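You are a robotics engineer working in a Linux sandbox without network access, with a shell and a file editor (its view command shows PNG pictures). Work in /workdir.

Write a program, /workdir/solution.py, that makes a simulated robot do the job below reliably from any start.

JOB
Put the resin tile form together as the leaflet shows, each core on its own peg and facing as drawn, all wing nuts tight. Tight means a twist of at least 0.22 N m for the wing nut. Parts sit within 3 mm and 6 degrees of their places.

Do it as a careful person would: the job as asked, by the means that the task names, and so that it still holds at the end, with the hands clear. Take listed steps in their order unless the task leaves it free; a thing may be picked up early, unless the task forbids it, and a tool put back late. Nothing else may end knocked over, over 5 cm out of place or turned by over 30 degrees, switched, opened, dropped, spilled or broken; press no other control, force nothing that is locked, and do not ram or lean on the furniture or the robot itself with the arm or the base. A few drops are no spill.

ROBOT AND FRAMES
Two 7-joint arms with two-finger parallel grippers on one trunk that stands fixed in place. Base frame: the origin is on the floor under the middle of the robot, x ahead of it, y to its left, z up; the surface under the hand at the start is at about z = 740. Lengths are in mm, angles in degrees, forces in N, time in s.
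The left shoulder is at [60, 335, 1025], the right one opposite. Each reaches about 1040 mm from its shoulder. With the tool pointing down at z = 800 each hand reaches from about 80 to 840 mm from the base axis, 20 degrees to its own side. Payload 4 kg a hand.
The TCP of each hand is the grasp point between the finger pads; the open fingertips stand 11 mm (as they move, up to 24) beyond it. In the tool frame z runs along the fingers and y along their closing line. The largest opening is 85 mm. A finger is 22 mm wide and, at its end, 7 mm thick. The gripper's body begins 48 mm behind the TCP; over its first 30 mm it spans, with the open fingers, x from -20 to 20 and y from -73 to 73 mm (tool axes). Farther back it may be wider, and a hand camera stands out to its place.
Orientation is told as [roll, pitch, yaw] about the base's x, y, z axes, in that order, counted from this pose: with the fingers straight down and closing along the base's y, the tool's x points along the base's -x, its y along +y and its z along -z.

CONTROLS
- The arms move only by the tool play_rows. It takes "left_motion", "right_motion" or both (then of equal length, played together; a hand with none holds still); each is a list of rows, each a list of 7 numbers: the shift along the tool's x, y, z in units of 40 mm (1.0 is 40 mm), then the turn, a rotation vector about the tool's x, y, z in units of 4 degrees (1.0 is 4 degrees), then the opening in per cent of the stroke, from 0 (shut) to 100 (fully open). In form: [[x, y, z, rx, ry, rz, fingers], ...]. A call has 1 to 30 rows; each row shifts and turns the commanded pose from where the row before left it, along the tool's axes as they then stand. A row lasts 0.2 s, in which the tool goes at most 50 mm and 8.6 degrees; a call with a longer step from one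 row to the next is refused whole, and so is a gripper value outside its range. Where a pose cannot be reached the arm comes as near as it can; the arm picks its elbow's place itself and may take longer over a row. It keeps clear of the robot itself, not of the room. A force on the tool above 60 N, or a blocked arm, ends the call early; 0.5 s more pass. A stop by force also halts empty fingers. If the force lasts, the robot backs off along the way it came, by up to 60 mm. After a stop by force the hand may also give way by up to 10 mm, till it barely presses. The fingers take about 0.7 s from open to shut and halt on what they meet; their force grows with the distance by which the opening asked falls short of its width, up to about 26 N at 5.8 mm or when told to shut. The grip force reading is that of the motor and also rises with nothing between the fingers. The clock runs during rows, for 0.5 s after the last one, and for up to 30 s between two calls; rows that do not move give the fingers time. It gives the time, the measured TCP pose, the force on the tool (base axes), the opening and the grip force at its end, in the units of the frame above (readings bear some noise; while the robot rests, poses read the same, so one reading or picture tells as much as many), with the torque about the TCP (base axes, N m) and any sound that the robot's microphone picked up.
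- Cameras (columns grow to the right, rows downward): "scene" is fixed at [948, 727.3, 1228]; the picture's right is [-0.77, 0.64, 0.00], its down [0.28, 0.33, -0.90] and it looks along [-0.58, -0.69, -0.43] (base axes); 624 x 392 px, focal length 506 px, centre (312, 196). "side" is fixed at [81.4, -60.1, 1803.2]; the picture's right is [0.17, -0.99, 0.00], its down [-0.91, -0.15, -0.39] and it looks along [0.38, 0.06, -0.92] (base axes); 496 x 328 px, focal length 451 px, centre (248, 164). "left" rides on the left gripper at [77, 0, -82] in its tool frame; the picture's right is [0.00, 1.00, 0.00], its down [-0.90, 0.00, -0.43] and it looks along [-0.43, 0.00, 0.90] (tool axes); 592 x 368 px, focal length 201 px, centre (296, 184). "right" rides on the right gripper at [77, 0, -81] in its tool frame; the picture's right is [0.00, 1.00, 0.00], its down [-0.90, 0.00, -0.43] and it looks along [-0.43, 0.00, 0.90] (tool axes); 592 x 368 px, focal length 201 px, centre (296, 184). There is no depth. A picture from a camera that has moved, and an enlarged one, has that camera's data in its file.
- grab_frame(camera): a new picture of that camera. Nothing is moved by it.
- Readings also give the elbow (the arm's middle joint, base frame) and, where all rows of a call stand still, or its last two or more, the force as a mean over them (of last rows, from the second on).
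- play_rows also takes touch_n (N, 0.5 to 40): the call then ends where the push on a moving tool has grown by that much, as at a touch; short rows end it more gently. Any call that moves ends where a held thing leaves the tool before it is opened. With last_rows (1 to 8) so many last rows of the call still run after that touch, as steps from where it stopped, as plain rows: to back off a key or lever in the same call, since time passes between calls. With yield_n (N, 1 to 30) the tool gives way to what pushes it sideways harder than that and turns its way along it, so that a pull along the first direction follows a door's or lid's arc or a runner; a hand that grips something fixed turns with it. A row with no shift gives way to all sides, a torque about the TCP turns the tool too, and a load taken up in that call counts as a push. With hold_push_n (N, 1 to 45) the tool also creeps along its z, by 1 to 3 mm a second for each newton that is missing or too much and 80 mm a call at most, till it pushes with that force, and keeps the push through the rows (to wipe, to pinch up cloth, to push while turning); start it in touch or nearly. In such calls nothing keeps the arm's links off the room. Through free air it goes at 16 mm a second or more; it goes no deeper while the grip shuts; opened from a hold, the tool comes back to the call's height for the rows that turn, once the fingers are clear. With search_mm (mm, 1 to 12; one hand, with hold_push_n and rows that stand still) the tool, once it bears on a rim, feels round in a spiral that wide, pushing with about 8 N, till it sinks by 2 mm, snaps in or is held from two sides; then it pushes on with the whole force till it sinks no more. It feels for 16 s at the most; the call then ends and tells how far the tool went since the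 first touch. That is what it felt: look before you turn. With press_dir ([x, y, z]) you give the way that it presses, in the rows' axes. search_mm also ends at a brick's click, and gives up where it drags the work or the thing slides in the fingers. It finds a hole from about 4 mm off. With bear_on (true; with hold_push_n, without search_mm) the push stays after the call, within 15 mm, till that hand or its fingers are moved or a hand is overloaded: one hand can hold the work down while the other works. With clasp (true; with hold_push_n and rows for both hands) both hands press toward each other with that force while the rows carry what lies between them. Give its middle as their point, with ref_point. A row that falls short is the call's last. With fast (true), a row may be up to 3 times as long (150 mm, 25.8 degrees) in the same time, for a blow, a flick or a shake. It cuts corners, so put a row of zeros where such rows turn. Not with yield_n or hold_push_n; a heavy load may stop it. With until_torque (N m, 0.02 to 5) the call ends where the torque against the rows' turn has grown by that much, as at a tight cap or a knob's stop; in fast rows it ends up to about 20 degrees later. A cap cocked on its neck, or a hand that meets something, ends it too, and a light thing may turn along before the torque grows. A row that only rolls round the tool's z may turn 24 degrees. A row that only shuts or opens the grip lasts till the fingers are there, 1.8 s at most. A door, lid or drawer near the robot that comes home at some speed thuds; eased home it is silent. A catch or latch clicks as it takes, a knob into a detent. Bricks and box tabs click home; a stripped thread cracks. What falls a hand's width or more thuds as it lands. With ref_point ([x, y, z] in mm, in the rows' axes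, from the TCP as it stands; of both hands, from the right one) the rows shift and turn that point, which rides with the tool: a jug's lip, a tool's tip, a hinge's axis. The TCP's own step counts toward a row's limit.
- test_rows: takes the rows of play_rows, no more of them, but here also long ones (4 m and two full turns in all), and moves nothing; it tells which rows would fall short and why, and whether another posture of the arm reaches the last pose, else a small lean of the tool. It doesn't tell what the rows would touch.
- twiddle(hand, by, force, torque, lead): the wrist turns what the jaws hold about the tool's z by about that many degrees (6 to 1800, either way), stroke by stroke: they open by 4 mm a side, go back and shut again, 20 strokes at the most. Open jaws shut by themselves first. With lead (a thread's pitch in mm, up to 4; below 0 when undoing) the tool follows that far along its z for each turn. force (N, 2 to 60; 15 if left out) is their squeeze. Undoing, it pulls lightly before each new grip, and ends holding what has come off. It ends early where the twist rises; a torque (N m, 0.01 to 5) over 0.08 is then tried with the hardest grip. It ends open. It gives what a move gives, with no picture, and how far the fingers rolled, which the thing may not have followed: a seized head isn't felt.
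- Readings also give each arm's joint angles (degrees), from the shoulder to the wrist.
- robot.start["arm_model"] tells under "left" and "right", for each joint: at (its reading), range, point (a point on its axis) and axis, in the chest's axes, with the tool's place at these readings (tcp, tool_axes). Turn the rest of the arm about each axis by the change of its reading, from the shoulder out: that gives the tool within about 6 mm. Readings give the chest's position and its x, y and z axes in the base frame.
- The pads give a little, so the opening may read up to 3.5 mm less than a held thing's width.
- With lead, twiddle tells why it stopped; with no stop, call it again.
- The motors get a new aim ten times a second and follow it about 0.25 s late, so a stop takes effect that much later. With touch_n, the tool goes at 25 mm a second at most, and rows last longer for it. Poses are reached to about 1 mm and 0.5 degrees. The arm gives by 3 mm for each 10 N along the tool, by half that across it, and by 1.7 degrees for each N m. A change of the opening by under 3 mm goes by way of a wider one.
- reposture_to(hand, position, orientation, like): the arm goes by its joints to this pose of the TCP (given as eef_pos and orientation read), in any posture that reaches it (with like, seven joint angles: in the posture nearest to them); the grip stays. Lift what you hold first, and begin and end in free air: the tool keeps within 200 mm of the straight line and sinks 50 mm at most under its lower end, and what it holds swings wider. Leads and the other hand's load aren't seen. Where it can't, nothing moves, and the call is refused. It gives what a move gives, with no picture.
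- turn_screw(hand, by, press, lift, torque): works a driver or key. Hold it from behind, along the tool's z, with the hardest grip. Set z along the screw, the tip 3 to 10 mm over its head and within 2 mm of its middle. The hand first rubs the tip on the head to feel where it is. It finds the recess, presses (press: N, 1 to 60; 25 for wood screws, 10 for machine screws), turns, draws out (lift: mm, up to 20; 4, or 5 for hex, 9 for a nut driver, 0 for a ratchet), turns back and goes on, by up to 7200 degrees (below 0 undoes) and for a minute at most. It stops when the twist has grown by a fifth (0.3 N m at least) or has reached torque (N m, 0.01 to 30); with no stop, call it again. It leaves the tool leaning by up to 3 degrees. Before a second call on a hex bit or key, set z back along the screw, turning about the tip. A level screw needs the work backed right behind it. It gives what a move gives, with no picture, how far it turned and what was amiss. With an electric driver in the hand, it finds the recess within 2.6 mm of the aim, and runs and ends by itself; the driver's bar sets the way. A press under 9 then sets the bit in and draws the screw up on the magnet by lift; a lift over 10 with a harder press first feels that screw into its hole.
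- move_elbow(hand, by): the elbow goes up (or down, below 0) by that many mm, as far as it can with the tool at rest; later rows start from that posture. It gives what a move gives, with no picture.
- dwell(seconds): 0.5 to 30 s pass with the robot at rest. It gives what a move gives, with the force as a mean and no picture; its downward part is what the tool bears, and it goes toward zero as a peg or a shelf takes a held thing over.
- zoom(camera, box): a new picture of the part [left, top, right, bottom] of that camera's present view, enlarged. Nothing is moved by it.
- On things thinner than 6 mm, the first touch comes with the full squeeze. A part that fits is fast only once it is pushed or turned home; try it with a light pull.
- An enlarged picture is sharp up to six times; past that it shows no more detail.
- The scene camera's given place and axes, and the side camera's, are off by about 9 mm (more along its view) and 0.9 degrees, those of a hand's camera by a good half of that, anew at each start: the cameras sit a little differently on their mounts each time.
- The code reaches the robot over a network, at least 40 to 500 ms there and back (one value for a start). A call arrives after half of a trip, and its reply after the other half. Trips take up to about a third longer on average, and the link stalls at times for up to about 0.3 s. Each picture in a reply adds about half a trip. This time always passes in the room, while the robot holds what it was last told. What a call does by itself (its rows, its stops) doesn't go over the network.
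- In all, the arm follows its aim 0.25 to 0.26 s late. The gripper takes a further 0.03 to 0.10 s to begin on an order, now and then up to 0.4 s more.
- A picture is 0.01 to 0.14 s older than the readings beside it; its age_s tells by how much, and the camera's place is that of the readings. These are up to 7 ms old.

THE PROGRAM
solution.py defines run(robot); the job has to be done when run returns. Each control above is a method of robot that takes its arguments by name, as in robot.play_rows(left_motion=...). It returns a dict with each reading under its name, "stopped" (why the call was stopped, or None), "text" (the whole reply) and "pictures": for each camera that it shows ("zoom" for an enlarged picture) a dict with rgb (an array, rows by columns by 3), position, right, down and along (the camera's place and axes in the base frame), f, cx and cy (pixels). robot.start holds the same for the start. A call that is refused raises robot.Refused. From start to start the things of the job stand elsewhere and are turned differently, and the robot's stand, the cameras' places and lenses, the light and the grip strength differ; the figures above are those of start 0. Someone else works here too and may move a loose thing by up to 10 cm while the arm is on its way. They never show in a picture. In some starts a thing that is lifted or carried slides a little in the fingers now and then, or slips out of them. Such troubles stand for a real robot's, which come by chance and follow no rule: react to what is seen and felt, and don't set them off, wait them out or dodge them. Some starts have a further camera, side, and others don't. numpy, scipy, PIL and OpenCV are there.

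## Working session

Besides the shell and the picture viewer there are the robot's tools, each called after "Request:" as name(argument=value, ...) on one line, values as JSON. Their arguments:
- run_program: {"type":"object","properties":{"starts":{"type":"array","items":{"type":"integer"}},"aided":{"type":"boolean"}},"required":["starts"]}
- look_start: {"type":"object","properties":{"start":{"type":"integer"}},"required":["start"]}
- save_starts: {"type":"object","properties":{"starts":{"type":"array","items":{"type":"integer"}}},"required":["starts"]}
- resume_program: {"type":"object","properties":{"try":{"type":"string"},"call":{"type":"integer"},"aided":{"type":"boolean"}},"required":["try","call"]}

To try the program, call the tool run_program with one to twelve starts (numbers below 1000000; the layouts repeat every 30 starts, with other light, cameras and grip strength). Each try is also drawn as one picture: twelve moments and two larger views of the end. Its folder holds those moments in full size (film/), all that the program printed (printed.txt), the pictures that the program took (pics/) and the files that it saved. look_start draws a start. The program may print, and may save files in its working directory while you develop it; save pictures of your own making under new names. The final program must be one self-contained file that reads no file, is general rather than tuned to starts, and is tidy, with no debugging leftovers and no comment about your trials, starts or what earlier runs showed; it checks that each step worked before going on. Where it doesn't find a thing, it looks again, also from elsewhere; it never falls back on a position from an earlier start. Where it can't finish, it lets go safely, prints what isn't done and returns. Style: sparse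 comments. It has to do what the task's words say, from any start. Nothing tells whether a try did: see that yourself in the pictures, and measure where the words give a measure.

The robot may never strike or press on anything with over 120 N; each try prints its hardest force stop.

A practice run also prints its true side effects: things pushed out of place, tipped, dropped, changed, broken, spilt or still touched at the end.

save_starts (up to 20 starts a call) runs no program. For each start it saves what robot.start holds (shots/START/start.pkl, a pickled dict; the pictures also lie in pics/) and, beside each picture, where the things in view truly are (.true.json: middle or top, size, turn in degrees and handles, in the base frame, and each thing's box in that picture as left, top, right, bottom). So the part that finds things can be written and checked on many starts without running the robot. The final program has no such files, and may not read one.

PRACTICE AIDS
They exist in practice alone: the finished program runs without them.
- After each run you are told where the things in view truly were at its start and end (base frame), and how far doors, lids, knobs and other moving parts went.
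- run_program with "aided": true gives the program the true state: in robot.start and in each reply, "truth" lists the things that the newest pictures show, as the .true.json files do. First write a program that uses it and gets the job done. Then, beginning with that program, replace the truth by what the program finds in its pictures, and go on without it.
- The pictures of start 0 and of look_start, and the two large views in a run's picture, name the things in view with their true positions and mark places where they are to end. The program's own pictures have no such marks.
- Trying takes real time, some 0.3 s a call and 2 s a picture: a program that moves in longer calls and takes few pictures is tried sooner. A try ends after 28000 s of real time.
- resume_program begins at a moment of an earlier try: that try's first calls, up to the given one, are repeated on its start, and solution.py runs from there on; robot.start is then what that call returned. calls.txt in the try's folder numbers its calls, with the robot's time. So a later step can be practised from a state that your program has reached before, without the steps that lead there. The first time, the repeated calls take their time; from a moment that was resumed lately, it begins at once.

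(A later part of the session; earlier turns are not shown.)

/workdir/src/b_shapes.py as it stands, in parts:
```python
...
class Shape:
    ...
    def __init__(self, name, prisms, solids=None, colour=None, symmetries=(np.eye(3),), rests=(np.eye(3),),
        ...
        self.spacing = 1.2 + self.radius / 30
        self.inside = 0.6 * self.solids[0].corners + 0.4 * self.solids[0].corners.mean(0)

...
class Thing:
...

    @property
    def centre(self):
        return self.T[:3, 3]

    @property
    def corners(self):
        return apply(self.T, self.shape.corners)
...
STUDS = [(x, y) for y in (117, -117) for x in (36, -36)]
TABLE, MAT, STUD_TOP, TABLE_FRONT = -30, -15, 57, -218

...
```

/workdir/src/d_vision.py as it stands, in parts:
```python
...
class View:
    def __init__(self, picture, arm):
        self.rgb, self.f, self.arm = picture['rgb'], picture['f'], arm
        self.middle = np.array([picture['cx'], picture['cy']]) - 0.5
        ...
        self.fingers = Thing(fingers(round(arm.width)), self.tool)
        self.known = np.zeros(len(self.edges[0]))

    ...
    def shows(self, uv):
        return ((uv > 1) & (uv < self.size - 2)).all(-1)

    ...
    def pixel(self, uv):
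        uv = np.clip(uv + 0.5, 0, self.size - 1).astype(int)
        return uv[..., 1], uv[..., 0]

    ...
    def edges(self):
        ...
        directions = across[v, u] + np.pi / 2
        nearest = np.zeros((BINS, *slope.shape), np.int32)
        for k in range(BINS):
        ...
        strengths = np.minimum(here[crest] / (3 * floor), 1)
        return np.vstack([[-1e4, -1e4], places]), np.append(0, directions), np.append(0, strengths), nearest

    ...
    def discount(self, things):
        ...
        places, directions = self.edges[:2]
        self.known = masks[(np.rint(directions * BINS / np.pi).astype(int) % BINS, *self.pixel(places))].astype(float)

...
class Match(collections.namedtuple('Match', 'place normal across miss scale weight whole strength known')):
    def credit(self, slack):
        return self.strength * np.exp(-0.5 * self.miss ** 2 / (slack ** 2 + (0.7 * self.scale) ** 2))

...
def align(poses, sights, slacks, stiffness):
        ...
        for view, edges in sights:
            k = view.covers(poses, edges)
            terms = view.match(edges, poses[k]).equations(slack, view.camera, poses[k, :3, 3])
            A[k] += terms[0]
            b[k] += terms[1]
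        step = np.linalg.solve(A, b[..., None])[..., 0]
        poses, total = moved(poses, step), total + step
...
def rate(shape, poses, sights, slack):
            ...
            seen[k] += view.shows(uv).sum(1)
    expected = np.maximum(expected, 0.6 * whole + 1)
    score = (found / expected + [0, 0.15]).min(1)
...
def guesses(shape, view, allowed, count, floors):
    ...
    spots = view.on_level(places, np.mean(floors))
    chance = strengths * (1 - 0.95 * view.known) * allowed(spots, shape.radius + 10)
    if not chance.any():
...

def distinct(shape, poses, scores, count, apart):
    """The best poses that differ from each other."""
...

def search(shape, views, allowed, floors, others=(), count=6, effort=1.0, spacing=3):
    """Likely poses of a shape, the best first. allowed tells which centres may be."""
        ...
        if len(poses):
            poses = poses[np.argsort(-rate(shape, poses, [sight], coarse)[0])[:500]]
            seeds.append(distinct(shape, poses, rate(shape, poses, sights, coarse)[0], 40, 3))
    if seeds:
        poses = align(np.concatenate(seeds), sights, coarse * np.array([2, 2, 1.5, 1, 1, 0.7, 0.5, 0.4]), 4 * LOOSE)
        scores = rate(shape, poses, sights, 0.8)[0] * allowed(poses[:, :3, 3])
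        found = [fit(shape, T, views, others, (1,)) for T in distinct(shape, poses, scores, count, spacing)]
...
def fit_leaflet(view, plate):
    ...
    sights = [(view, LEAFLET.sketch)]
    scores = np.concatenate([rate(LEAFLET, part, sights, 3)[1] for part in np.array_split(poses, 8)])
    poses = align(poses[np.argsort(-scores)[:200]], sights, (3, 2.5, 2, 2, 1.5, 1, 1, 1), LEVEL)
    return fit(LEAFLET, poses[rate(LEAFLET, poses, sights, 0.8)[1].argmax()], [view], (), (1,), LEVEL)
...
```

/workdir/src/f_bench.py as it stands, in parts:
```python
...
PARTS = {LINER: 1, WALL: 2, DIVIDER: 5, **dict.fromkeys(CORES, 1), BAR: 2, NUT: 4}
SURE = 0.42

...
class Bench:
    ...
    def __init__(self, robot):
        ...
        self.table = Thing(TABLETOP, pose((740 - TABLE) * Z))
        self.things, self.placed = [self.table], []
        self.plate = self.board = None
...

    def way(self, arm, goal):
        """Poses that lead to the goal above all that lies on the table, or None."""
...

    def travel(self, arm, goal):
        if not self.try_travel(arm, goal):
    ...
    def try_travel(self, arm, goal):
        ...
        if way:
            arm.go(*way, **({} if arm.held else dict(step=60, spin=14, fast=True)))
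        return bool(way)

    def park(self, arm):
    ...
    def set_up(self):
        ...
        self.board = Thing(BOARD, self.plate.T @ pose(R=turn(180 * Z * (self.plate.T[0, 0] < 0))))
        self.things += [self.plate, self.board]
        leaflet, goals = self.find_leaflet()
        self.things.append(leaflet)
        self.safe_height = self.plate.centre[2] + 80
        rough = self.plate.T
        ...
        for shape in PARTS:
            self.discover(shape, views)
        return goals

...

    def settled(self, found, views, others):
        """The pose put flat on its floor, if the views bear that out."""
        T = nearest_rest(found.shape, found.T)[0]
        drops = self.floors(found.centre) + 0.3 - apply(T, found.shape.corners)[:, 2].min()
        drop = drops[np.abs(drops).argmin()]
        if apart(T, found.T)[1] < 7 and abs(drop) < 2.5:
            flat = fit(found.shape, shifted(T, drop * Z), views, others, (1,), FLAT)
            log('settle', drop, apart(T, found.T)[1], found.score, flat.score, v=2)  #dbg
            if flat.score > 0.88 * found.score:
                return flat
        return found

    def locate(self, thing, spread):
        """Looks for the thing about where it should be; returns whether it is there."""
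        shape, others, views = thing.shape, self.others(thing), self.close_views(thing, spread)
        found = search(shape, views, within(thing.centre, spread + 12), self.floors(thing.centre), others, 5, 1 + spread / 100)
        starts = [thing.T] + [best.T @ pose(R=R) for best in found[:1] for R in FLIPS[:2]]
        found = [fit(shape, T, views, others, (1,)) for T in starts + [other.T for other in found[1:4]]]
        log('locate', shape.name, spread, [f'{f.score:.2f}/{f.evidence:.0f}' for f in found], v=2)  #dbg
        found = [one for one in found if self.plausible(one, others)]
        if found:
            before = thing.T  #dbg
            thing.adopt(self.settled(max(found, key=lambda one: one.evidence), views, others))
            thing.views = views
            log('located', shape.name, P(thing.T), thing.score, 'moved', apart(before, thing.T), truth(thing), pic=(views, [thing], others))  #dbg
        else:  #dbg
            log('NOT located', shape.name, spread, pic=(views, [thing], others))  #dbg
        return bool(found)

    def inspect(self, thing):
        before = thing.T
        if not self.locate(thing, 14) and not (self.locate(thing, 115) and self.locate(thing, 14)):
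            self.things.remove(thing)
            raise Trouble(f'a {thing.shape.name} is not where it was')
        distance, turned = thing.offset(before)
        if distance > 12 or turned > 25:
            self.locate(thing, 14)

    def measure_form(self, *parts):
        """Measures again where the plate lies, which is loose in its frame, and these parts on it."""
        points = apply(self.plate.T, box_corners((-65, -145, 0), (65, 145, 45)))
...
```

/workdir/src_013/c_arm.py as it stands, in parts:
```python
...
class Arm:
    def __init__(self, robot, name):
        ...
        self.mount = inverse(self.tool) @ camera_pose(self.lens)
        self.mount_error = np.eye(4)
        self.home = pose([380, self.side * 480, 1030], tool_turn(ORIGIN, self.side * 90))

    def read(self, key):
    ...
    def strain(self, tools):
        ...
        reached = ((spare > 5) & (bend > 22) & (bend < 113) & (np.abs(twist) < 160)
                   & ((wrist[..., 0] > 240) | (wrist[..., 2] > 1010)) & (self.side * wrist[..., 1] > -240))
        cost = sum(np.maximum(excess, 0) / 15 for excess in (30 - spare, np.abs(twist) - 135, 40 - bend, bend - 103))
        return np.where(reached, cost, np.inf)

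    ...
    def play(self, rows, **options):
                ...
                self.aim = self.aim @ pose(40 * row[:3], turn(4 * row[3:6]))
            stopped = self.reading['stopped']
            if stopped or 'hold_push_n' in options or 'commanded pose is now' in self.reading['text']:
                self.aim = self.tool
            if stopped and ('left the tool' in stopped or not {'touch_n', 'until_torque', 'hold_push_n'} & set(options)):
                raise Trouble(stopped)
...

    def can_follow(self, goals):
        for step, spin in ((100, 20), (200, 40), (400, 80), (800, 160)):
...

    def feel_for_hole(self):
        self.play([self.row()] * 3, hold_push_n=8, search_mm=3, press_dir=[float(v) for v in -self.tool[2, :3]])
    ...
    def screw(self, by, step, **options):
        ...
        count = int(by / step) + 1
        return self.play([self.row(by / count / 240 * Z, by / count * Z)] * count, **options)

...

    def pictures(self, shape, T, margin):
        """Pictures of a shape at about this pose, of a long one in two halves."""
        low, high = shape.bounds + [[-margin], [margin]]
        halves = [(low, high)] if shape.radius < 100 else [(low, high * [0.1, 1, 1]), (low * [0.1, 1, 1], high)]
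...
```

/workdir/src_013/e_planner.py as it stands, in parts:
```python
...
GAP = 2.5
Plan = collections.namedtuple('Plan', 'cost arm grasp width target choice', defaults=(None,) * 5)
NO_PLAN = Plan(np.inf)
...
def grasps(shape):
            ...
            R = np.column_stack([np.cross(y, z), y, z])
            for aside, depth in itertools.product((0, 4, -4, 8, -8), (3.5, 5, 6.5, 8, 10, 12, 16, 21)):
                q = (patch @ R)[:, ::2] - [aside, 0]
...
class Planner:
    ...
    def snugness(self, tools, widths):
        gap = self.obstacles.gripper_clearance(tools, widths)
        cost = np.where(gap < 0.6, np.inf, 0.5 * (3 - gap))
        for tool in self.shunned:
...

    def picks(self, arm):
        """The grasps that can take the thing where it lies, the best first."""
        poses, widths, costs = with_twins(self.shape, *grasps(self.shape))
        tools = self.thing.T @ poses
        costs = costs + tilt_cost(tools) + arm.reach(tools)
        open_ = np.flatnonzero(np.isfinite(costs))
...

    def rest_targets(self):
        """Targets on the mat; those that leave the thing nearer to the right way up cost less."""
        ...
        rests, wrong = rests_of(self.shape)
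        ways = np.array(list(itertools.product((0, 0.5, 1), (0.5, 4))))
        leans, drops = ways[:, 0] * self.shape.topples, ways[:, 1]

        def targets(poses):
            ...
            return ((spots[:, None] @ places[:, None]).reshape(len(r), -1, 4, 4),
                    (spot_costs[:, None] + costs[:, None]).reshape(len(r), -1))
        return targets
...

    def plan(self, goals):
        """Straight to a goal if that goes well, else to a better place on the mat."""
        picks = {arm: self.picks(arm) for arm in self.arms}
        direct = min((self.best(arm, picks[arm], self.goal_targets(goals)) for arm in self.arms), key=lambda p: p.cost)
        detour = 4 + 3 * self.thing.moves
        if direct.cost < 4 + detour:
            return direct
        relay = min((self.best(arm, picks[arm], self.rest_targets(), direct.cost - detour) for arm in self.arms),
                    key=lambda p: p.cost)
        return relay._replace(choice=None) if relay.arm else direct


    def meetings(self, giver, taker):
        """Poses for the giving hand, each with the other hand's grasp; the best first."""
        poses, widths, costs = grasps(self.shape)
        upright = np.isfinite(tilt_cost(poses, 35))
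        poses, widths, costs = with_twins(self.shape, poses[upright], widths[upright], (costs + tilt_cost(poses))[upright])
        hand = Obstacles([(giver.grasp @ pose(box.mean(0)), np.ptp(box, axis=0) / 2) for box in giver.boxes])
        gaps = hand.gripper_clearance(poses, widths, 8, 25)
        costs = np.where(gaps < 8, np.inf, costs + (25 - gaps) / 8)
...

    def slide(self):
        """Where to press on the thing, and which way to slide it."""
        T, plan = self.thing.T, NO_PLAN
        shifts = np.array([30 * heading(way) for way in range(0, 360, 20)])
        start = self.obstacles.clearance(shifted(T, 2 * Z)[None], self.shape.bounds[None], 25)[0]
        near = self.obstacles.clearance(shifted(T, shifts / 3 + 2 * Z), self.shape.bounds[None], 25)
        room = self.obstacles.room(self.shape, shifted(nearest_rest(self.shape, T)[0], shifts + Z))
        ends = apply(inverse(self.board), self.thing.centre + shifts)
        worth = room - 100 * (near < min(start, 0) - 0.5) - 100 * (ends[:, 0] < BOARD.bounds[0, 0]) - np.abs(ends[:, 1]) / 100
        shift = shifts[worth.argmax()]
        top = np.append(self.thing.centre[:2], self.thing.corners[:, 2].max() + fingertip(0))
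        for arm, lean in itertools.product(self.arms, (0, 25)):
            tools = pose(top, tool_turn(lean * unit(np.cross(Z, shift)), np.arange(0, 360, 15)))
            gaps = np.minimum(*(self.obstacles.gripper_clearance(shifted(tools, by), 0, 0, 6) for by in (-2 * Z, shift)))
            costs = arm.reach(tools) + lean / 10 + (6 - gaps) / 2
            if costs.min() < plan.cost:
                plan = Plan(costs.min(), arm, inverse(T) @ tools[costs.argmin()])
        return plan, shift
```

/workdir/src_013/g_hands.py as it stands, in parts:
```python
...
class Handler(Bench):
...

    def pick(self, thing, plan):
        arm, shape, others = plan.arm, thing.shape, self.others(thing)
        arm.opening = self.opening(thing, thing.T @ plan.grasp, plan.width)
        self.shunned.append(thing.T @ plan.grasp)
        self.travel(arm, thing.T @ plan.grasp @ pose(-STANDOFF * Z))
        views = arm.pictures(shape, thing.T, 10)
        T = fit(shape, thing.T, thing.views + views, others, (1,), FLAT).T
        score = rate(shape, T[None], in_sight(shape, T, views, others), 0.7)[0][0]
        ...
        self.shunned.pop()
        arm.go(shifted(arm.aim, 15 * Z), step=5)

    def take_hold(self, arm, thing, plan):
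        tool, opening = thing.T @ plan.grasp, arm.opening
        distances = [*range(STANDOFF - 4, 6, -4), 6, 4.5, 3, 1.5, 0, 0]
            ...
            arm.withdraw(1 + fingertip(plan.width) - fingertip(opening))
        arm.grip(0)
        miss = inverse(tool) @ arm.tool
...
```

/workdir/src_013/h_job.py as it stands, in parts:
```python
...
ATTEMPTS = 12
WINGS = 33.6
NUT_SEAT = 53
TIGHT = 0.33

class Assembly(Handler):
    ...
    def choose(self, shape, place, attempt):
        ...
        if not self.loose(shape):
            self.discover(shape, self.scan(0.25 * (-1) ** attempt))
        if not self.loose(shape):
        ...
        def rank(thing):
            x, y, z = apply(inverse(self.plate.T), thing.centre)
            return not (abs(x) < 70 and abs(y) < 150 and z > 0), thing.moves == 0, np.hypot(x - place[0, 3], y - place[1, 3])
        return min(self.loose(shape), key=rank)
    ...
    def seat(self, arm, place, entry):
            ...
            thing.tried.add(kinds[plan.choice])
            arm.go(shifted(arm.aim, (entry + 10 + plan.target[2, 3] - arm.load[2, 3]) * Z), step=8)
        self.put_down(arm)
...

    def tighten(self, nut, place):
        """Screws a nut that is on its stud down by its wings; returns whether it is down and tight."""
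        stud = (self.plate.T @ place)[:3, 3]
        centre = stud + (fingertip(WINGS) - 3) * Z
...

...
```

```bash
cd /workdir && cat > tmp/v4.py <<'E'
exec(open('/workdir/tmp/vh.py').read())
import cProfile,pstats
d=pickle.load(open('/workdir/runs/013_start0/scan003.pkl','rb'))
def go():
    V=unpack(d); b=bench(d)
    for shape in PARTS: b.discover(shape,V,0.3)
cProfile.run('go()','/tmp/prof'); pstats.Stats('/tmp/prof').sort_stats('cumtime').print_stats(22)
E
python tmp/v4.py | grep -v "^$" | cut -c1-130 | tail -24; python -c "
import numpy as np,cv2; print(np.__version__, cv2.getNumThreads())"; env | grep -i "thread\|omp"; free -g | head -2
```

```text
   List reduced from 296 to 22 due to restriction <22>
   ncalls  tottime  percall  cumtime  percall filename:lineno(function)
        1    0.000    0.000  139.316  139.316 {built-in method builtins.exec}
        1    0.008    0.008  139.316  139.316 <string>:1(<module>)
        1    0.000    0.000  139.308  139.308 /workdir/tmp/v4.py:4(go)
        9    0.002    0.000  135.455   15.051 /workdir/tmp/_all3.py:1310(discover)
        9    0.550    0.061  135.065   15.007 /workdir/tmp/_all3.py:788(search)
     8295   52.152    0.006   69.144    0.008 /workdir/tmp/_all3.py:629(match)
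      405    4.104    0.010   68.948    0.170 /workdir/tmp/_all3.py:702(rate)
      153    0.594    0.004   29.372    0.192 /workdir/tmp/_all3.py:687(align)
      171    8.168    0.048   25.870    0.151 /workdir/tmp/_all3.py:777(distinct)
   144716   16.333    0.000   16.333    0.000 {method 'reduce' of 'numpy.ufunc' objects}
     3918    6.488    0.002   12.062    0.003 /workdir/tmp/_all3.py:658(equations)
       72    0.005    0.000    8.242    0.114 /workdir/tmp/_all3.py:738(fit)
    16371    2.853    0.000    8.197    0.001 /workdir/tmp/_all3.py:557(shows)
    11451    0.738    0.000    6.003    0.001 /workdir/tmp/_all3.py:566(pixel)
    25531    0.090    0.000    5.531    0.000 {method 'all' of 'numpy.ndarray' objects}
     9160    0.767    0.000    4.133    0.000 /workdir/tmp/_all3.py:560(covers)
        1    0.003    0.003    3.853    3.853 <string>:8(unpack)
    25059    1.477    0.000    3.787    0.000 /workdir/tmp/_all3.py:545(project)
2.3.5 2
               total        used        free      shared  buff/cache   available
Mem:               3           0           3           0           0           3
```

```bash
cd /workdir && python - <<'E'
p='src/d_vision.py'; s=open(p).read()
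s=s.replace("nearest = np.zeros((BINS, *slope.shape), np.int32)","nearest = np.zeros((BINS, *slope.shape), np.uint16)")
a=s.index("def distinct("); b=s.index("def search(")
s=s[:a]+'''def distinct(shape, poses, scores, count, spacing):
    """The best poses that differ from each other."""
    marks = np.vstack([0.6 * np.diag(shape.bounds[1]), np.ones(3)])
    twins = pose(R=shape.symmetries) @ marks
    corners, scores, chosen = poses @ marks, scores.copy(), []
    while len(chosen) < count and scores.max() > 0:
        chosen.append(scores.argmax())
        near = np.flatnonzero(np.linalg.norm(poses[:, :3, 3] - poses[chosen[-1], :3, 3], axis=1) < spacing)
        gaps = np.linalg.norm(corners[near, None] - poses[chosen[-1]] @ twins, axis=2).max(2).min(1)
        scores[near[gaps < spacing]] = 0
    return poses[chosen]


def likeliest(shape, poses, sights, slack, count):
    scores = [rate(shape, poses[first:first + 400], sights, slack)[0] for first in range(0, len(poses), 400)]
    return poses[np.argsort(-np.concatenate(scores))[:count]]


'''+s[b:]
s=s.replace("""            poses = poses[np.argsort(-rate(shape, poses, [sight], coarse)[0])[:500]]
""","""            poses = likeliest(shape, poses, [(sight[0], shape.sketch[::4])], coarse, len(poses) // 8 + 100)
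            poses = likeliest(shape, poses, [sight], coarse, 200)
""")
s=s.replace("rate(shape, poses, sights, coarse)[0], 40, 3))","rate(shape, poses, sights, coarse)[0], 20 + 80 // len(views) // 2, 3))")
s=s.replace("""        poses = align(np.concatenate(seeds), sights, coarse * np.array([2, 2, 1.5, 1, 1, 0.7, 0.5, 0.4]), 4 * LOOSE)
""","""        poses = align(np.concatenate(seeds), sights, coarse * np.array([2, 2, 1.5, 1]), 4 * LOOSE)
        poses = align(likeliest(shape, poses, sights, coarse / 2, 150), sights, coarse * np.array([1, 0.7, 0.5, 0.4]), 4 * LOOSE)
""")
s=s.replace("20 + 80 // len(views) // 2","20 + 40 // len(views)")
s=s.replace("""        return ((uv > 1) & (uv < self.size - 2)).all(-1)""","""        u, v = uv[..., 0], uv[..., 1]
        return (u > 1) & (v > 1) & (u < self.size[0] - 2) & (v < self.size[1] - 2)""")
s=s.replace("""        uv = np.clip(uv + 0.5, 0, self.size - 1).astype(int)
        return uv[..., 1], uv[..., 0]""","""        return tuple(np.clip(uv[..., k] + 0.5, 0, int(self.size[k]) - 1).astype(int) for k in (1, 0))""")
s=s.replace("return np.vstack([[-1e4, -1e4], places]), np.append(0, directions), np.append(0, strengths), nearest","""return (np.vstack([[-1e4, -1e4], places]).astype(np.float32), np.append(0, directions),
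                np.append(0, strengths).astype(np.float32), nearest)""")
s=s.replace("self.known = np.zeros(len(self.edges[0]))","self.known = np.zeros(len(self.edges[0]), np.float32)").replace("*self.pixel(places))].astype(float)","*self.pixel(places))].astype(np.float32)")
s=s.replace("self.rgb, self.f, self.arm = picture['rgb'], picture['f'], arm","self.rgb, self.f, self.arm = picture['rgb'], float(picture['f']), arm")
s=s.replace("return self.strength * np.exp(-0.5 * self.miss ** 2 / (slack ** 2","return self.strength * np.exp(-0.5 * self.miss ** 2 / (float(slack) ** 2")
s=s.replace("""        k = view.covers(poses, edges)
        match, groups = view.match(edges, poses[k]), np.abs(edges[:, 1, :1]) < [2, 0.95]
""","""        k = view.covers(poses, edges)
        if not len(k):
            continue
        match, groups = view.match(edges, poses[k]), (np.abs(edges[:, 1, :1]) < [2, 0.95]).astype(np.float32)
""")
s=s.replace("chance = strengths * (1 - 0.95 * view.known) * allowed(spots, shape.radius + 10)","chance = strengths * (1 - 0.95 * view.known) * allowed(spots, shape.radius + 10).astype(float)")
s=s.replace("""    scores = np.concatenate([rate(LEAFLET, part, sights, 3)[1] for part in np.array_split(poses, 8)])
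    poses = align(poses[np.argsort(-scores)[:200]], sights,""","""    poses = align(likeliest(LEAFLET, poses, sights, 3, 200), sights,""")
s=s.replace("expected = np.maximum(expected, 0.6 * whole + 1)","expected = np.maximum(expected, 0.6 * whole + 0.1)")
open(p,'w').write(s)
p='src/b_shapes.py'; s=open(p).read()
s=s.replace("self.inside = 0.6 * self.solids[0].corners + 0.4 * self.solids[0].corners.mean(0)","body = self.solids[0].corners\n        self.inside = 0.6 * body[::1 + len(body) // 17] + 0.4 * body.mean(0)")
open(p,'w').write(s)
E
python tmp/v4.py | grep -v "^$" | cut -c1-130 | tail -22 | head -11;  (python tmp/v3.py 013_start{0,1,3}/scan003.pkl & python tmp/v3.py 013_start{4,14,17}/scan003.pkl; wait)
```

```text
        1    0.000    0.000   49.717   49.717 {built-in method builtins.exec}
        1    0.011    0.011   49.716   49.716 <string>:1(<module>)
        1    0.000    0.000   49.705   49.705 /workdir/tmp/v4.py:4(go)
        9    0.002    0.000   47.200    5.244 /workdir/tmp/_all3.py:1322(discover)
        9    0.019    0.002   46.845    5.205 /workdir/tmp/_all3.py:799(search)
     2073    1.954    0.001   23.864    0.012 /workdir/tmp/_all3.py:704(rate)
     9251   16.968    0.002   22.020    0.002 /workdir/tmp/_all3.py:631(match)
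      333    0.077    0.000   13.768    0.041 /workdir/tmp/_all3.py:794(likeliest)
      162    0.399    0.002   12.455    0.077 /workdir/tmp/_all3.py:689(align)
       72    0.005    0.000    8.794    0.122 /workdir/tmp/_all3.py:742(fit)
     4311    2.326    0.001    4.570    0.001 /workdir/tmp/_all3.py:660(equations)
013_start4/scan003.pkl 61 lin76/1203 wal84/1761 wal86/1742 div85/261 div79/218 div78/214 div71/142 div66/110 red77/141 gre66/173 yel76/200 blu81/394 cla75/872 cla75/352 win54/221!102 win52/207 win47/137!195 win36/44!203
013_start14/scan003.pkl 66 lin72/1182 wal85/1919 wal63/1287 div73/192 div59/173!7 div56/167!8 div66/154 div79/147 red77/370!5 gre77/350 yel72/448 blu68/280 cla87/671 cla83/580 win54/244!190 win58/145 win53/119!120 win53/84
013_start17/scan003.pkl 52 lin52/681 wal74/1651 wal69/1279 div67/212 div73/176 div65/163 div69/158!5 div56/151 red71/118 gre84/288 yel63/124 blu67/268 cla66/696 cla71/447 win52/155 win46/106 win49/101!125 win39/83!435
013_start0/scan003.pkl 62 lin73/1211 wal76/1715 wal77/1583 div86/271 div90/259 div85/236 div86/201 div79/190 red89/444 gre91/102 yel94/189 blu82/305 cla73/715 cla80/496 win61/247!271 win58/218 win56/198 win62/172!91
013_start1/scan003.pkl 64 lin56/879 wal73/1651 wal67/1217 div76/141 div76/108 div67/106 div64/105 div43/81!401 red78/236 gre76/366 yel78/193 blu68/306 cla58/479 cla57/303 win40/109 win39/94!107 win36/54 win41/35!192
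013_start3/scan003.pkl 56 lin74/1256 wal85/1717 wal81/1673 div85/259 div79/229 div75/191 div80/166 div79/151 red80/114 gre90/417 yel86/441 blu80/335 cla74/886 cla75/798 win60/246!114 win56/160!206 win57/142 win60/103
```

```bash
cd /workdir && python - <<'E'
def edit(p,*pairs):
    s=open(p).read()
    for a,b in pairs:
        if isinstance(a,tuple):
            i=s.index(a[0]); j=s.index(a[1],i) if a[1] else len(s); s=s[:i]+b+s[j:]
        else:
            assert s.count(a)==1,(p,a,s.count(a)); s=s.replace(a,b)
    open(p,'w').write(s)
open('tmp/ed.py','w').write('''def edit(p,*pairs):
    p='/workdir/src/'+p; s=open(p).read()
    for a,b in pairs:
        if isinstance(a,tuple):
            i=s.index(a[0]); j=s.index(a[1],i) if a[1] else len(s); s=s[:i]+b+s[j:]
        else:
            assert s.count(a)==1,(p,a,s.count(a)); s=s.replace(a,b)
    open(p,'w').write(s)
''')
edit('src/c_arm.py',
("        self.mount_error = np.eye(4)\n","        self.mount_error = np.eye(4)\n        self.limit = 560\n"),
("""& (self.side * wrist[..., 1] > -240))
""","""& (self.side * wrist[..., 1] > -240)
                   & (self.side * wrist[..., 1] < self.limit) & (self.side * tools[..., 1, 3] < self.limit))
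"""),
(("            stopped = self.reading['stopped']","            if stopped and ('left"),"""            stopped = self.reading['stopped']
            self.follow(stopped or 'hold_push_n' in options)
"""),
("    def can_follow(self, goals):",'''    def follow(self, cut_short):
        """Keeps the aim in step with the robot's own, which is not told."""
        distance, turned = apart(self.aim, self.tool)
        if distance > 1.5 and not cut_short: log('resync', self.name, P(inverse(self.aim) @ self.tool), v=2)  #dbg
        if turned > 0.8 or 'now the measured one' in self.reading['text']:
            self.aim = self.tool
        elif distance > 1.5 or cut_short:
            self.aim = pose(self.tool[:3, 3], self.aim[:3, :3])

    def can_follow(self, goals):'''),
("    def feel_for_hole(self):",'''    def lift(self, height):
        """Raises what is held; returns whether it came freely."""
        return not self.go(shifted(self.aim, height * Z), step=5, touch_n=12)

    def feel_for_hole(self):'''),
("by / count / 240 * Z","by / count / 360 * THREAD * Z"),
("\n\n    def pictures(self, shape","\n    def pictures(self, shape"),
)
edit('src/b_shapes.py',("TABLE, MAT, STUD_TOP, TABLE_FRONT = -30, -15, 57, -218","TABLE, MAT, TABLE_FRONT = -30, -15, -218\nSTUD_TOP, NUT_SEAT, THREAD = 57, 53, 1.0"))
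edit('src/f_bench.py',
("SURE = 0.42","SURE, LIKELY = 0.45, 0.33"),
("self.things, self.placed = [self.table], []","self.things, self.placed, self.ghosts = [self.table], [], []"),
(("    def way(self, arm, goal):","    def travel("),'''    def lane(self, start, goal):
        """Places beside the form, so that a part is carried over it no further than need be."""
        (x0, y0, _), (x1, y1, _) = apply(inverse(self.plate.T), [start, goal])
        line = np.linspace([x0, y0], [x1, y1], 30)
        over = (np.abs(line) < [75, 160]).all(1)
        if over[0] or over.mean() * np.hypot(x1 - x0, y1 - y0) < 100:
            return []
        x = 105 if x0 > 60 and abs(y0) < 200 else -115
        return apply(self.plate.T, [[x, np.clip(y, -180, 180), 0] for y in (y0, y1)])

    def way(self, arm, goal):
        """Poses that lead to the goal above all that lies on the table, or None."""
        middle = (arm.aim[:3, 3] + goal[:3, 3]) / 2
        turns = [tool_turn(ORIGIN, lean_and_yaw(tool[:3, :3])[1]) for tool in (arm.aim, goal)]
        detours = [[]] + [[pose([x, middle[1], self.safe_height + 110], R) for R in turns] for x in (middle[0], 450)]
        if arm.held:
            lane = self.lane(arm.load[:3, 3], (goal @ inverse(arm.grasp))[:3, 3])
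            detours.insert(0, [self.raised(arm, pose(point, R)) for point, R in zip(lane, turns)])
        for detour, extra in itertools.product(detours, (0, 60)):
            start, end = self.raised(arm, arm.aim, extra), self.raised(arm, goal, extra)
            way = [start, start, *detour, end, end, goal]
            poses = arm.route(way[:-1], 25, 8)
            gaps = self.gaps(arm, poses[apart(poses, start)[0].argmin():])
            if gaps.min() > max(min(gaps[0], gaps[-1]) - 3, 0) and arm.can_follow(way):
                return way
        return None

'''),
("""            arm.go(*way, **({} if arm.held else dict(step=60, spin=14, fast=True)))
""","""            arm.go(*way, **({} if arm.held else dict(step=60, spin=14, fast=True)))
            log('elbow', arm.read('elbow').round(), arm.read('joint angles').round(), np.round(arm.posture(goal)[1:]), v=3)  #dbg
"""),
("""        self.things += [self.plate, self.board]
""","""        self.things += [self.plate, self.board]
        for arm in self.arms:
            arm.limit = arm.side * self.board.centre[1] + 650
"""),
("self.discover(shape, views)\n        return goals","self.discover(shape, views, LIKELY)\n        return goals"),
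(("    def settled(self","    def measure_form"),'''    def settled(self, found, views, others):
        """The pose put flat on a floor, if the views bear that out."""
        T = nearest_rest(found.shape, found.T)[0]
        drops = self.floors(found.centre) + 0.3 - apply(T, found.shape.corners)[:, 2].min()
        flats = [fit(found.shape, shifted(T, drop * Z), views, others, (1 + abs(drop) / 3, 1), FLAT)
                 for drop in drops if abs(drop) < 10 and apart(T, found.T)[1] < 9]
        log('settle', apart(T, found.T)[1], found.score, [flat.score for flat in flats], v=2)  #dbg
        return max([found, *flats], key=lambda one: one.score * (0.9 if one is found else 1))

    def on_studs(self, centre, views):
        """The likeliest poses of a nut on a stud near this point."""
        seats = apply(self.plate.T, [(x, y, NUT_SEAT + up) for x, y in STUDS for up in range(0, 15, 2)])
        poses = pose(seats[within(centre, 30)(seats), None], spins(Z, 36)[:18]).reshape(-1, 4, 4)
        return likeliest(NUT, poses, [(view, NUT.sketch) for view in views], 1.5, 3) if len(poses) else []

    def locate(self, thing, spread):
        """Looks for the thing about where it should be; returns whether it is there."""
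        shape, others, views = thing.shape, self.others(thing), self.close_views(thing, spread)
        region, least = (within(thing.centre, 2.3 * spread), LIKELY if spread > 50 else SURE)
        if not views:
            return False
        found = [fit(shape, thing.T, views, others, (1,))]
        for effort in (1, 3):
            found += search(shape, views, region, self.floors(thing.centre), others, 4, effort * (1 + spread / 100))
            starts = [thing.T] + [best.T @ pose(R=FLIPS[1]) for best in found[1:2]]
            starts += list(self.on_studs(thing.centre, views)) if shape is NUT else []
            found = [one for one in found[1:] + [fit(shape, T, views, others, (1,)) for T in starts] if self.plausible(one, others)]
            found.sort(key=lambda one: -one.evidence)
            best = self.settled(found[0], views, others) if found else Thing(shape, thing.T)
            log('locate', shape.name, spread, [f'{f.score:.2f}/{f.evidence:.0f}' for f in found], v=2)  #dbg
            found.insert(0, best)
            if best.score > least + 0.15:
                break
        if best.score > least:
            before = thing.T  #dbg
            thing.adopt(best)
            thing.views = views
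            log('located', shape.name, P(thing.T), thing.score, 'moved', apart(before, thing.T), truth(thing), pic=(views, [thing], others))  #dbg
        else:  #dbg
            log('NOT located', shape.name, spread, best.score, pic=(views, [best], others))  #dbg
        return best.score > least

    def inspect(self, thing):
        before = thing.T
        if not self.locate(thing, 14) and not (self.locate(thing, 115) and self.locate(thing, 14)):
            self.things.remove(thing)
            self.ghosts.append(thing)
            raise Trouble(f'a {thing.shape.name} is not where it was')
        distance, turned = thing.offset(before)
        if distance > 12 or turned > 25:
            self.locate(thing, 14)

'''),
)
E
python - <<'E'
import sys; sys.path.insert(0,'/workdir/tmp')
from ed import edit
edit('f_bench.py',(("        region, least = (within","        if best.score > least:"),'''        least, found = LIKELY if spread > 50 else SURE, []
        for effort in (1, 3) if views else ():
            found += search(shape, views, within(thing.centre, 2.2 * spread), self.floors(thing.centre), others, 4,
                            effort * (1 + spread / 100))
            starts = [thing.T] + [one.T @ pose(R=FLIPS[1]) for one in found[:1]]
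            starts += list(self.on_studs(thing.centre, views)) if shape is NUT else []
            found += [fit(shape, T, views, others, (1,)) for T in starts]
            found = sorted((one for one in found if self.plausible(one, others)), key=lambda one: -one.evidence)
            found[:1] = [self.settled(one, views, others) for one in found[:1]]
            log('locate', shape.name, spread, [f'{f.score:.2f}/{f.evidence:.0f}' for f in found], v=2)  #dbg
            if found and found[0].score > least + 0.15:
                break
        best = found[0] if found else Thing(shape, thing.T)
'''))
edit('e_planner.py',
("Plan = collections.namedtuple('Plan', 'cost arm grasp width target choice', defaults=(None,) * 5)","Plan = collections.namedtuple('Plan', 'cost arm grasp width target choice slant', defaults=(None,) * 5 + (np.eye(4),))"),
("(3.5, 5, 6.5, 8, 10, 12, 16, 21)","(2.5, 3.5, 5, 6.5, 8, 10, 12, 16, 21)"),
("np.where(gap < 0.6, np.inf","np.where(gap < 0.3, np.inf"),
('''    def picks(self, arm):
        """The grasps that can take the thing where it lies, the best first."""
        poses, widths, costs = with_twins(self.shape, *grasps(self.shape))
        tools = self.thing.T @ poses
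''','''    def picks(self, arm, slant):
        """The grasps that can take the thing where it lies, the best first."""
        poses, widths, costs = with_twins(self.shape, *grasps(self.shape))
        tools = self.thing.T @ poses @ slant
'''),
("    def rest_targets(self):",'''    def righting(self, places):
        """The cost of gripping the thing at these places aslant from its top end, as it takes to stand it up."""
        top = unit(places[..., :3, 2] * [1, 1, 0] + 1e-3 * X)
        z, y = -unit(Z + 1.1 * top), np.cross(Z, top)
        tools = pose(places[..., :3, 3] - 35 * z, np.stack([np.cross(y, z), y, z], -1)).reshape(-1, 4, 4)
        costs = np.min([arm.reach(tools @ pose(R=R)) for arm in self.arms for R in spins(Z, 2)], 0)
        return np.minimum(costs + self.snugness(tools, 40), 10).reshape(places.shape[:-2])

    def rest_targets(self):'''),
("""        ways = np.array(list(itertools.product((0, 0.5, 1), (0.5, 4))))
""","""        later = spot_costs + self.righting(spots @ pose(10 * Z, rests[:, None])) * (wrong[:, None] > 10)
        ways = np.array(list(itertools.product((0, 0.5, 1), (0.5, 4))))
"""),
("(spot_costs[:, None] + costs[:, None]).reshape(len(r), -1))","(later[r, :, None] + costs[:, None]).reshape(len(r), -1))"),
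(("    def plan(self, goals):","    def meetings"),'''    def plan(self, goals):
        """Straight to a goal if that goes well, else to a better place on the mat.

        Where the fingers cannot be set square to the thing they are slanted; it comes square as they shut.
        """
        detour = 4 + 3 * self.thing.moves
        for roll in (0, 8, -8, 16, -16):
            slant = pose(20 * Z, turn(roll * X)) @ pose(-20 * Z)
            picks = {arm: self.picks(arm, slant) for arm in self.arms}
            plan = min((self.best(arm, picks[arm], self.goal_targets(goals)) for arm in self.arms), key=lambda p: p.cost)
            if plan.cost > 4 + detour and any(len(costs) for _, _, costs in picks.values()):
                targets = self.rest_targets()
                relay = min((self.best(arm, picks[arm], targets, plan.cost - detour) for arm in self.arms), key=lambda p: p.cost)
                plan = relay._replace(choice=None) if relay.arm else plan
            if plan.arm:
                return plan._replace(slant=slant)
        return NO_PLAN

'''),
(("    def slide(self):",None),'''    def slide(self):
        """Where to press on the thing, and by what to slide it."""
        T, box, plan = self.thing.T, self.shape.bounds[None], NO_PLAN
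        shifts = np.array([length * heading(way) for length in (12, 30, 60, 110) for way in range(0, 360, 10)])
        start = self.obstacles.clearance(shifted(T, 2 * Z)[None], box, 1)[0]
        least = np.min([self.obstacles.clearance(shifted(T, part * shifts + 2 * Z), box, 1) for part in (0.15, 0.4, 0.7, 1)], 0)
        room = self.obstacles.room(self.shape, shifted(nearest_rest(self.shape, T)[0], shifts + Z))
        ends = self.thing.centre + shifts
        far = np.min([np.linalg.norm((ends - arm.shoulder)[:, :2], axis=1) for arm in self.arms], 0)
        x, y, _ = apply(inverse(self.board), ends).T
        costs = (60 / (room + 2) + np.maximum(far - 680, 0) / 20 + np.linalg.norm(shifts, axis=1) / 60 + np.abs(y) / 200
                 + 100 * (least < min(start, 0) - 0.5) + 100 * (x < BOARD.bounds[0, 0]))
        shift = shifts[costs.argmin()]
        top = np.append(self.thing.centre[:2], self.thing.corners[:, 2].max())
        leans = np.array([ORIGIN] + [lean * heading(way) for lean in (15, 30) for way in range(0, 360, 45)])
        tools = (pose(top, tool_turn(leans[:, None], np.arange(0, 360, 15))) @ pose(-fingertip(0) * Z)).reshape(-1, 4, 4)
        tools = shifted(tools, np.outer(11 * np.abs(tools[:, 2, 0]) + 7.5 * np.abs(tools[:, 2, 1]), Z))
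        gaps = np.minimum(*(self.obstacles.gripper_clearance(shifted(tools, by), 0, 0, 6) for by in (-2 * Z, shift)))
        for arm in self.arms:
            costs = arm.reach(tools) + arm.reach(shifted(tools, shift)) + 4 * tilt_cost(tools) + (6 - gaps) / 2
            if costs.min() < plan.cost:
                plan = Plan(costs.min(), arm, inverse(T) @ tools[costs.argmin()])
        return plan, shift
'''),
)
edit('g_hands.py',
(("    def pick(self, thing, plan):","        views = arm.pictures(shape, thing.T, 10)"),'''    def pick(self, thing, plan):
        arm, shape, others = plan.arm, thing.shape, self.others(thing)
        tool = thing.T @ plan.grasp @ plan.slant
        arm.opening = self.opening(thing, tool, plan.width)
        self.shunned.append(tool)
        self.travel(arm, tool @ pose(-STANDOFF * Z))
'''),
("""        arm.go(shifted(arm.aim, 15 * Z), step=5)
""","""        self.lift(arm, 15)

    def lift(self, arm, height):
        if not arm.lift(height):
            self.release(arm)
            raise Trouble('it is stuck')
"""),
(("        tool, opening = thing.T @ plan.grasp, arm.opening","        arm.grip(0)"),'''        tool, opening = thing.T @ plan.grasp @ plan.slant, arm.opening
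        growth = fingertip(plan.width) - fingertip(opening)
        skimming = arm.lowest(tool @ pose(growth * Z)) - thing.corners[:, 2].min() < 1.3
        distances = [*range(STANDOFF - 4, 6, -4), 6, 4.5, 3, 1.5, 0, *(np.arange(-1, -5.5 - growth, -1) if skimming else [0])]
        if arm.feel(tool, -tool[:3, 2], distances, 4):
            log('touched at', skimming, P(inverse(tool) @ arm.tool), F(arm))  #dbg
            if (inverse(tool) @ arm.tool)[2, 3] < -5:
                arm.withdraw(STANDOFF)
                raise Trouble('the fingers met something')
            arm.withdraw(growth + 0.7)
'''),
)
edit('h_job.py',
("WINGS = 33.6\nNUT_SEAT = 53\nTIGHT = 0.33","HUB, PAST_WINGS = 15, 45\nTIGHT = 0.33"),
("self.discover(shape, self.scan(0.25 * (-1) ** attempt))","self.discover(shape, self.scan(0.25 * (-1) ** attempt), LIKELY - 0.01 * attempt)"),
("return not (abs(x) < 70 and abs(y) < 150 and z > 0), thing.moves == 0, np.hypot(x - place[0, 3], y - place[1, 3])",
 """return (thing.score < SURE, not (abs(x) < 70 and abs(y) < 150 and z > 0), thing.moves == 0,
                    np.hypot(x - place[0, 3], y - place[1, 3]))"""),
("            arm.go(shifted(arm.aim, (entry + 10 + plan.target[2, 3] - arm.load[2, 3]) * Z), step=8)","            self.lift(arm, entry + 10 + plan.target[2, 3] - arm.load[2, 3])"),
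(("    def tighten(self, nut, place):","    def steps(self"),'''    def tighten(self, nut, place):
        """Screws down a nut that is on its stud; returns whether it is down and tight."""
        seat = (self.plate.T @ place)[:3, 3]
        centre = seat + (fingertip(HUB) - 6.5) * Z
        arm = min(self.arms, key=lambda arm: arm.reach(pose(centre, tool_turn(ORIGIN, np.arange(0, 360, 30)))).min()
                  + (apart(arm.aim, arm.home)[0] < 20))
        wings = np.degrees(np.arctan2(nut.T[1, 0], nut.T[0, 0]))
        arm.opening, tight = PAST_WINGS, False
        for stroke in range(30):
            tools = pose(centre, tool_turn(ORIGIN, wings + np.array([0, 180])))
            tool = tools[np.abs(arm.posture(tools)[3] + 70).argmin()]
            if stroke:
                arm.go(tool, spin=23, fast=True)
            else:
                self.travel(arm, shifted(tool, 30 * Z))
                if arm.feel(tool, Z, range(27, -1, -3), 4):
                    break
            idle = arm.torque
            arm.grip(0)
            if abs(arm.width - HUB) > 4:
                log('hub missed', arm.width)  #dbg
                break
            if arm.screw(180, 12, until_torque=0.1):
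                tight = self.torque_up(arm, idle)
            log('stroke', stroke, arm.twist, arm.width, P(inverse(self.plate.T @ place) @ arm.tool), F(arm), arm.read('elbow').round())  #dbg
            wings = lean_and_yaw(arm.tool[:3, :3])[1]
            arm.grip(PAST_WINGS)
            if tight:
                break
        arm.grip(PAST_WINGS)
        arm.withdraw(STANDOFF)
        nut.T = pose(seat, turn(wings * Z))
        self.inspect(nut)
        log('nut', tight, P(inverse(self.plate.T @ place) @ nut.T))  #dbg
        return tight and np.linalg.norm(nut.centre - seat) < 2.8

    def torque_up(self, arm, idle):
        """Turns on in small steps; returns whether the nut then bears the full twist."""
        for _ in range(12):
            log(' slow', arm.twist, lean_and_yaw(arm.tool[:3, :3])[1], arm.width, idle, F(arm))  #dbg
            if arm.torque - idle > TIGHT:
                return True
            if arm.twist > 160:
                break
            arm.screw(8, 2, until_torque=max(TIGHT + 0.04 + idle - arm.torque, 0.05))
        return False

'''),
)
E
sed -i 's/^def align(p,\*a): return p/def align(p,*a): return p\nBench.on_studs=lambda *a:[]\nBench.settled0=Bench.settled/' tmp/fake.py; sed -i "s/s.r\[n+'_joint angles'\]=/s.r[n+'_elbow']=np.zeros(3); s.r[n+'_joint angles']=/" tmp/fake.py; sed -i "s/^    A.calibrate=lambda:0/    A.calibrate=lambda:0\n    for a in A.arms: a.limit=a.side*B[1,3]+650\n    for t in A.things: t.score=.9/" tmp/fake.py; time python tmp/fake.py 2 19 2>&1 | tail -12 | cut -c1-200
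```

```text
liner: there is no place to put it down; trying again
liner: there is no place to put it down; trying again
liner: there is no place to put it down; trying again
liner: there is no place to put it down; trying again
liner: there is no place to put it down; trying again
liner: there is no place to put it down; trying again
liner: there is no place to put it down; trying again
FAILED a liner could not be put in its place
While clearing the hands: there is no place to put it down
While clearing the hands: there is no place to put it down
Not done: 1 x liner, 2 x wall, 5 x divider, 1 x red core, 1 x green core, 1 x yellow core, 1 x blue core, 2 x clamp bar, 4 x wing nut.
sim 153 real 25
real	0m49.701s
user	0m48.411s
sys	0m0.744s
```

```bash
cd /workdir && awk '/=====/{f=1} f' tmp/fake19.txt | grep -v "elbow" | cut -c1-190 | head -16
```

```text
76 ===== liner [0.00 0.00 4.00] 0
76   travel right [500.1 274.8 897.7]v[27 7]-75 5
81   travel right [380.0 -480.0 1030.0]v[0 -0]-90 5
87   travel left [491.9 564.9 901.0]v[-16 -23]120 5
90   settle 0.00 0.90 (0.90 0.90)
90   locate liner 14 (0.90/100)
90 located liner [492.3 414.2 759.0]^[-0.0 -0.0]0.0 0.90 moved (0.00 0.00) 
90 plan left 4.41 3 grasp [0.0 0.0 21.6]v[-0 -0]180 54 tool [492.3 414.2 780.6]v[-0 -0]-180
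90   travel left [492.3 405.8 820.0]v[8 0]-180 5
95 last look 0.90 (0.00 0.00) 
103 gripped 54.00 54 [0.0 -0.0 6.0]^[-0.0 0.0]-0.0 F[0.4 0.2 -0.2]T[0.00 0.00 0.02]
105 in hand 54.00 0.90 [0.0 0.0 0.0][0.0 0.0 0.0] | slid 0.90 [0.0 0.0 0.0][0.0 0.0 0.0] 
105 in hand 54.00 0.90 [0.0 0.0 0.0][0.0 0.0 0.0] | slid 0.90 [0.0 0.0 0.0][0.0 0.0 0.0] 
105 PRINT liner: there is no place to put it down; trying again
105 ===== liner [0.00 0.00 4.00] 1
110 in hand 54.00 0.90 [0.0 0.0 0.0][0.0 0.0 0.0] | slid 0.90 [0.0 0.0 0.0][0.0 0.0 0.0] 
```

```bash
cd /workdir && python - <<'E'
import sys; sys.path.insert(0,'/workdir/tmp')
from ed import edit
edit('g_hands.py',("        skimming = arm.lowest(tool @ pose(growth * Z)) - thing.corners[:, 2].min() < 1.3\n","        skimming = thing.toppled and arm.lowest(tool @ pose(growth * Z)) - thing.corners[:, 2].min() < 1.5\n"))
edit('b_shapes.py',("""    @property
    def centre(self):""","""    @property
    def toppled(self):
        return angle(self.shape.symmetries[:, 2], self.T[2, :3]).min() > 50

    @property
    def centre(self):"""))
edit('e_planner.py',("(0, 0.5, 1), (0.5, 4))","(0, 0.5, 1), (0.5, 4, 10))"))
s=open('tmp/fake.py').read()
s=s.replace("Bench.settled0=Bench.settled","""def settled(self,found,*a):
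    T=nearest_rest(found.shape,found.T)[0]; drops=self.floors(found.centre)+.3-apply(T,found.shape.corners)[:,2].min(); d=drops[np.abs(drops).argmin()]
    return Thing(found.shape,shifted(T,d*Z),.9,100) if abs(d)<3 and apart(T,found.T)[1]<7 else found
Bench.settled=settled
Arm.feel=lambda self,goal,way,distances,force,f=Arm.feel: f(self,goal,way,np.maximum(distances,0),force)
def release(self,arm,f=Handler.release):
    t=arm.held; f(self,arm)
Handler.release=release""")
open('tmp/fake.py','w').write(s)
E
(python tmp/fake.py 2 8 10 11 12 > tmp/f1.out 2>&1 & python tmp/fake.py 19 15 29 0 4 > tmp/f2.out 2>&1; wait); cat tmp/f1.out tmp/f2.out | uniq -c | cut -c1-170
```

```text
      1 start 2 scan 18
      1 The form is put together and the wing nuts are tight.
      1 sim 937 real 85
      1 start 8 scan 18
      1 The form is put together and the wing nuts are tight.
      1 sim 940 real 57
      1 start 10 scan 18
      1 The form is put together and the wing nuts are tight.
      1 sim 1019 real 57
      1 start 11 scan 18
      1 The form is put together and the wing nuts are tight.
      1 sim 1101 real 59
      1 start 12 scan 18
      1 The form is put together and the wing nuts are tight.
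      1 sim 951 real 38
      1 start 19 scan 18
      1 The form is put together and the wing nuts are tight.
      1 sim 956 real 89
      1 start 15 scan 18
      1 The form is put together and the wing nuts are tight.
      1 sim 975 real 63
      1 start 29 scan 18
      1 The form is put together and the wing nuts are tight.
      1 sim 944 real 46
      1 start 0 scan 18
      1 The form is put together and the wing nuts are tight.
      1 sim 955 real 48
      1 start 4 scan 18
      1 The form is put together and the wing nuts are tight.
      1 sim 904 real 57
```

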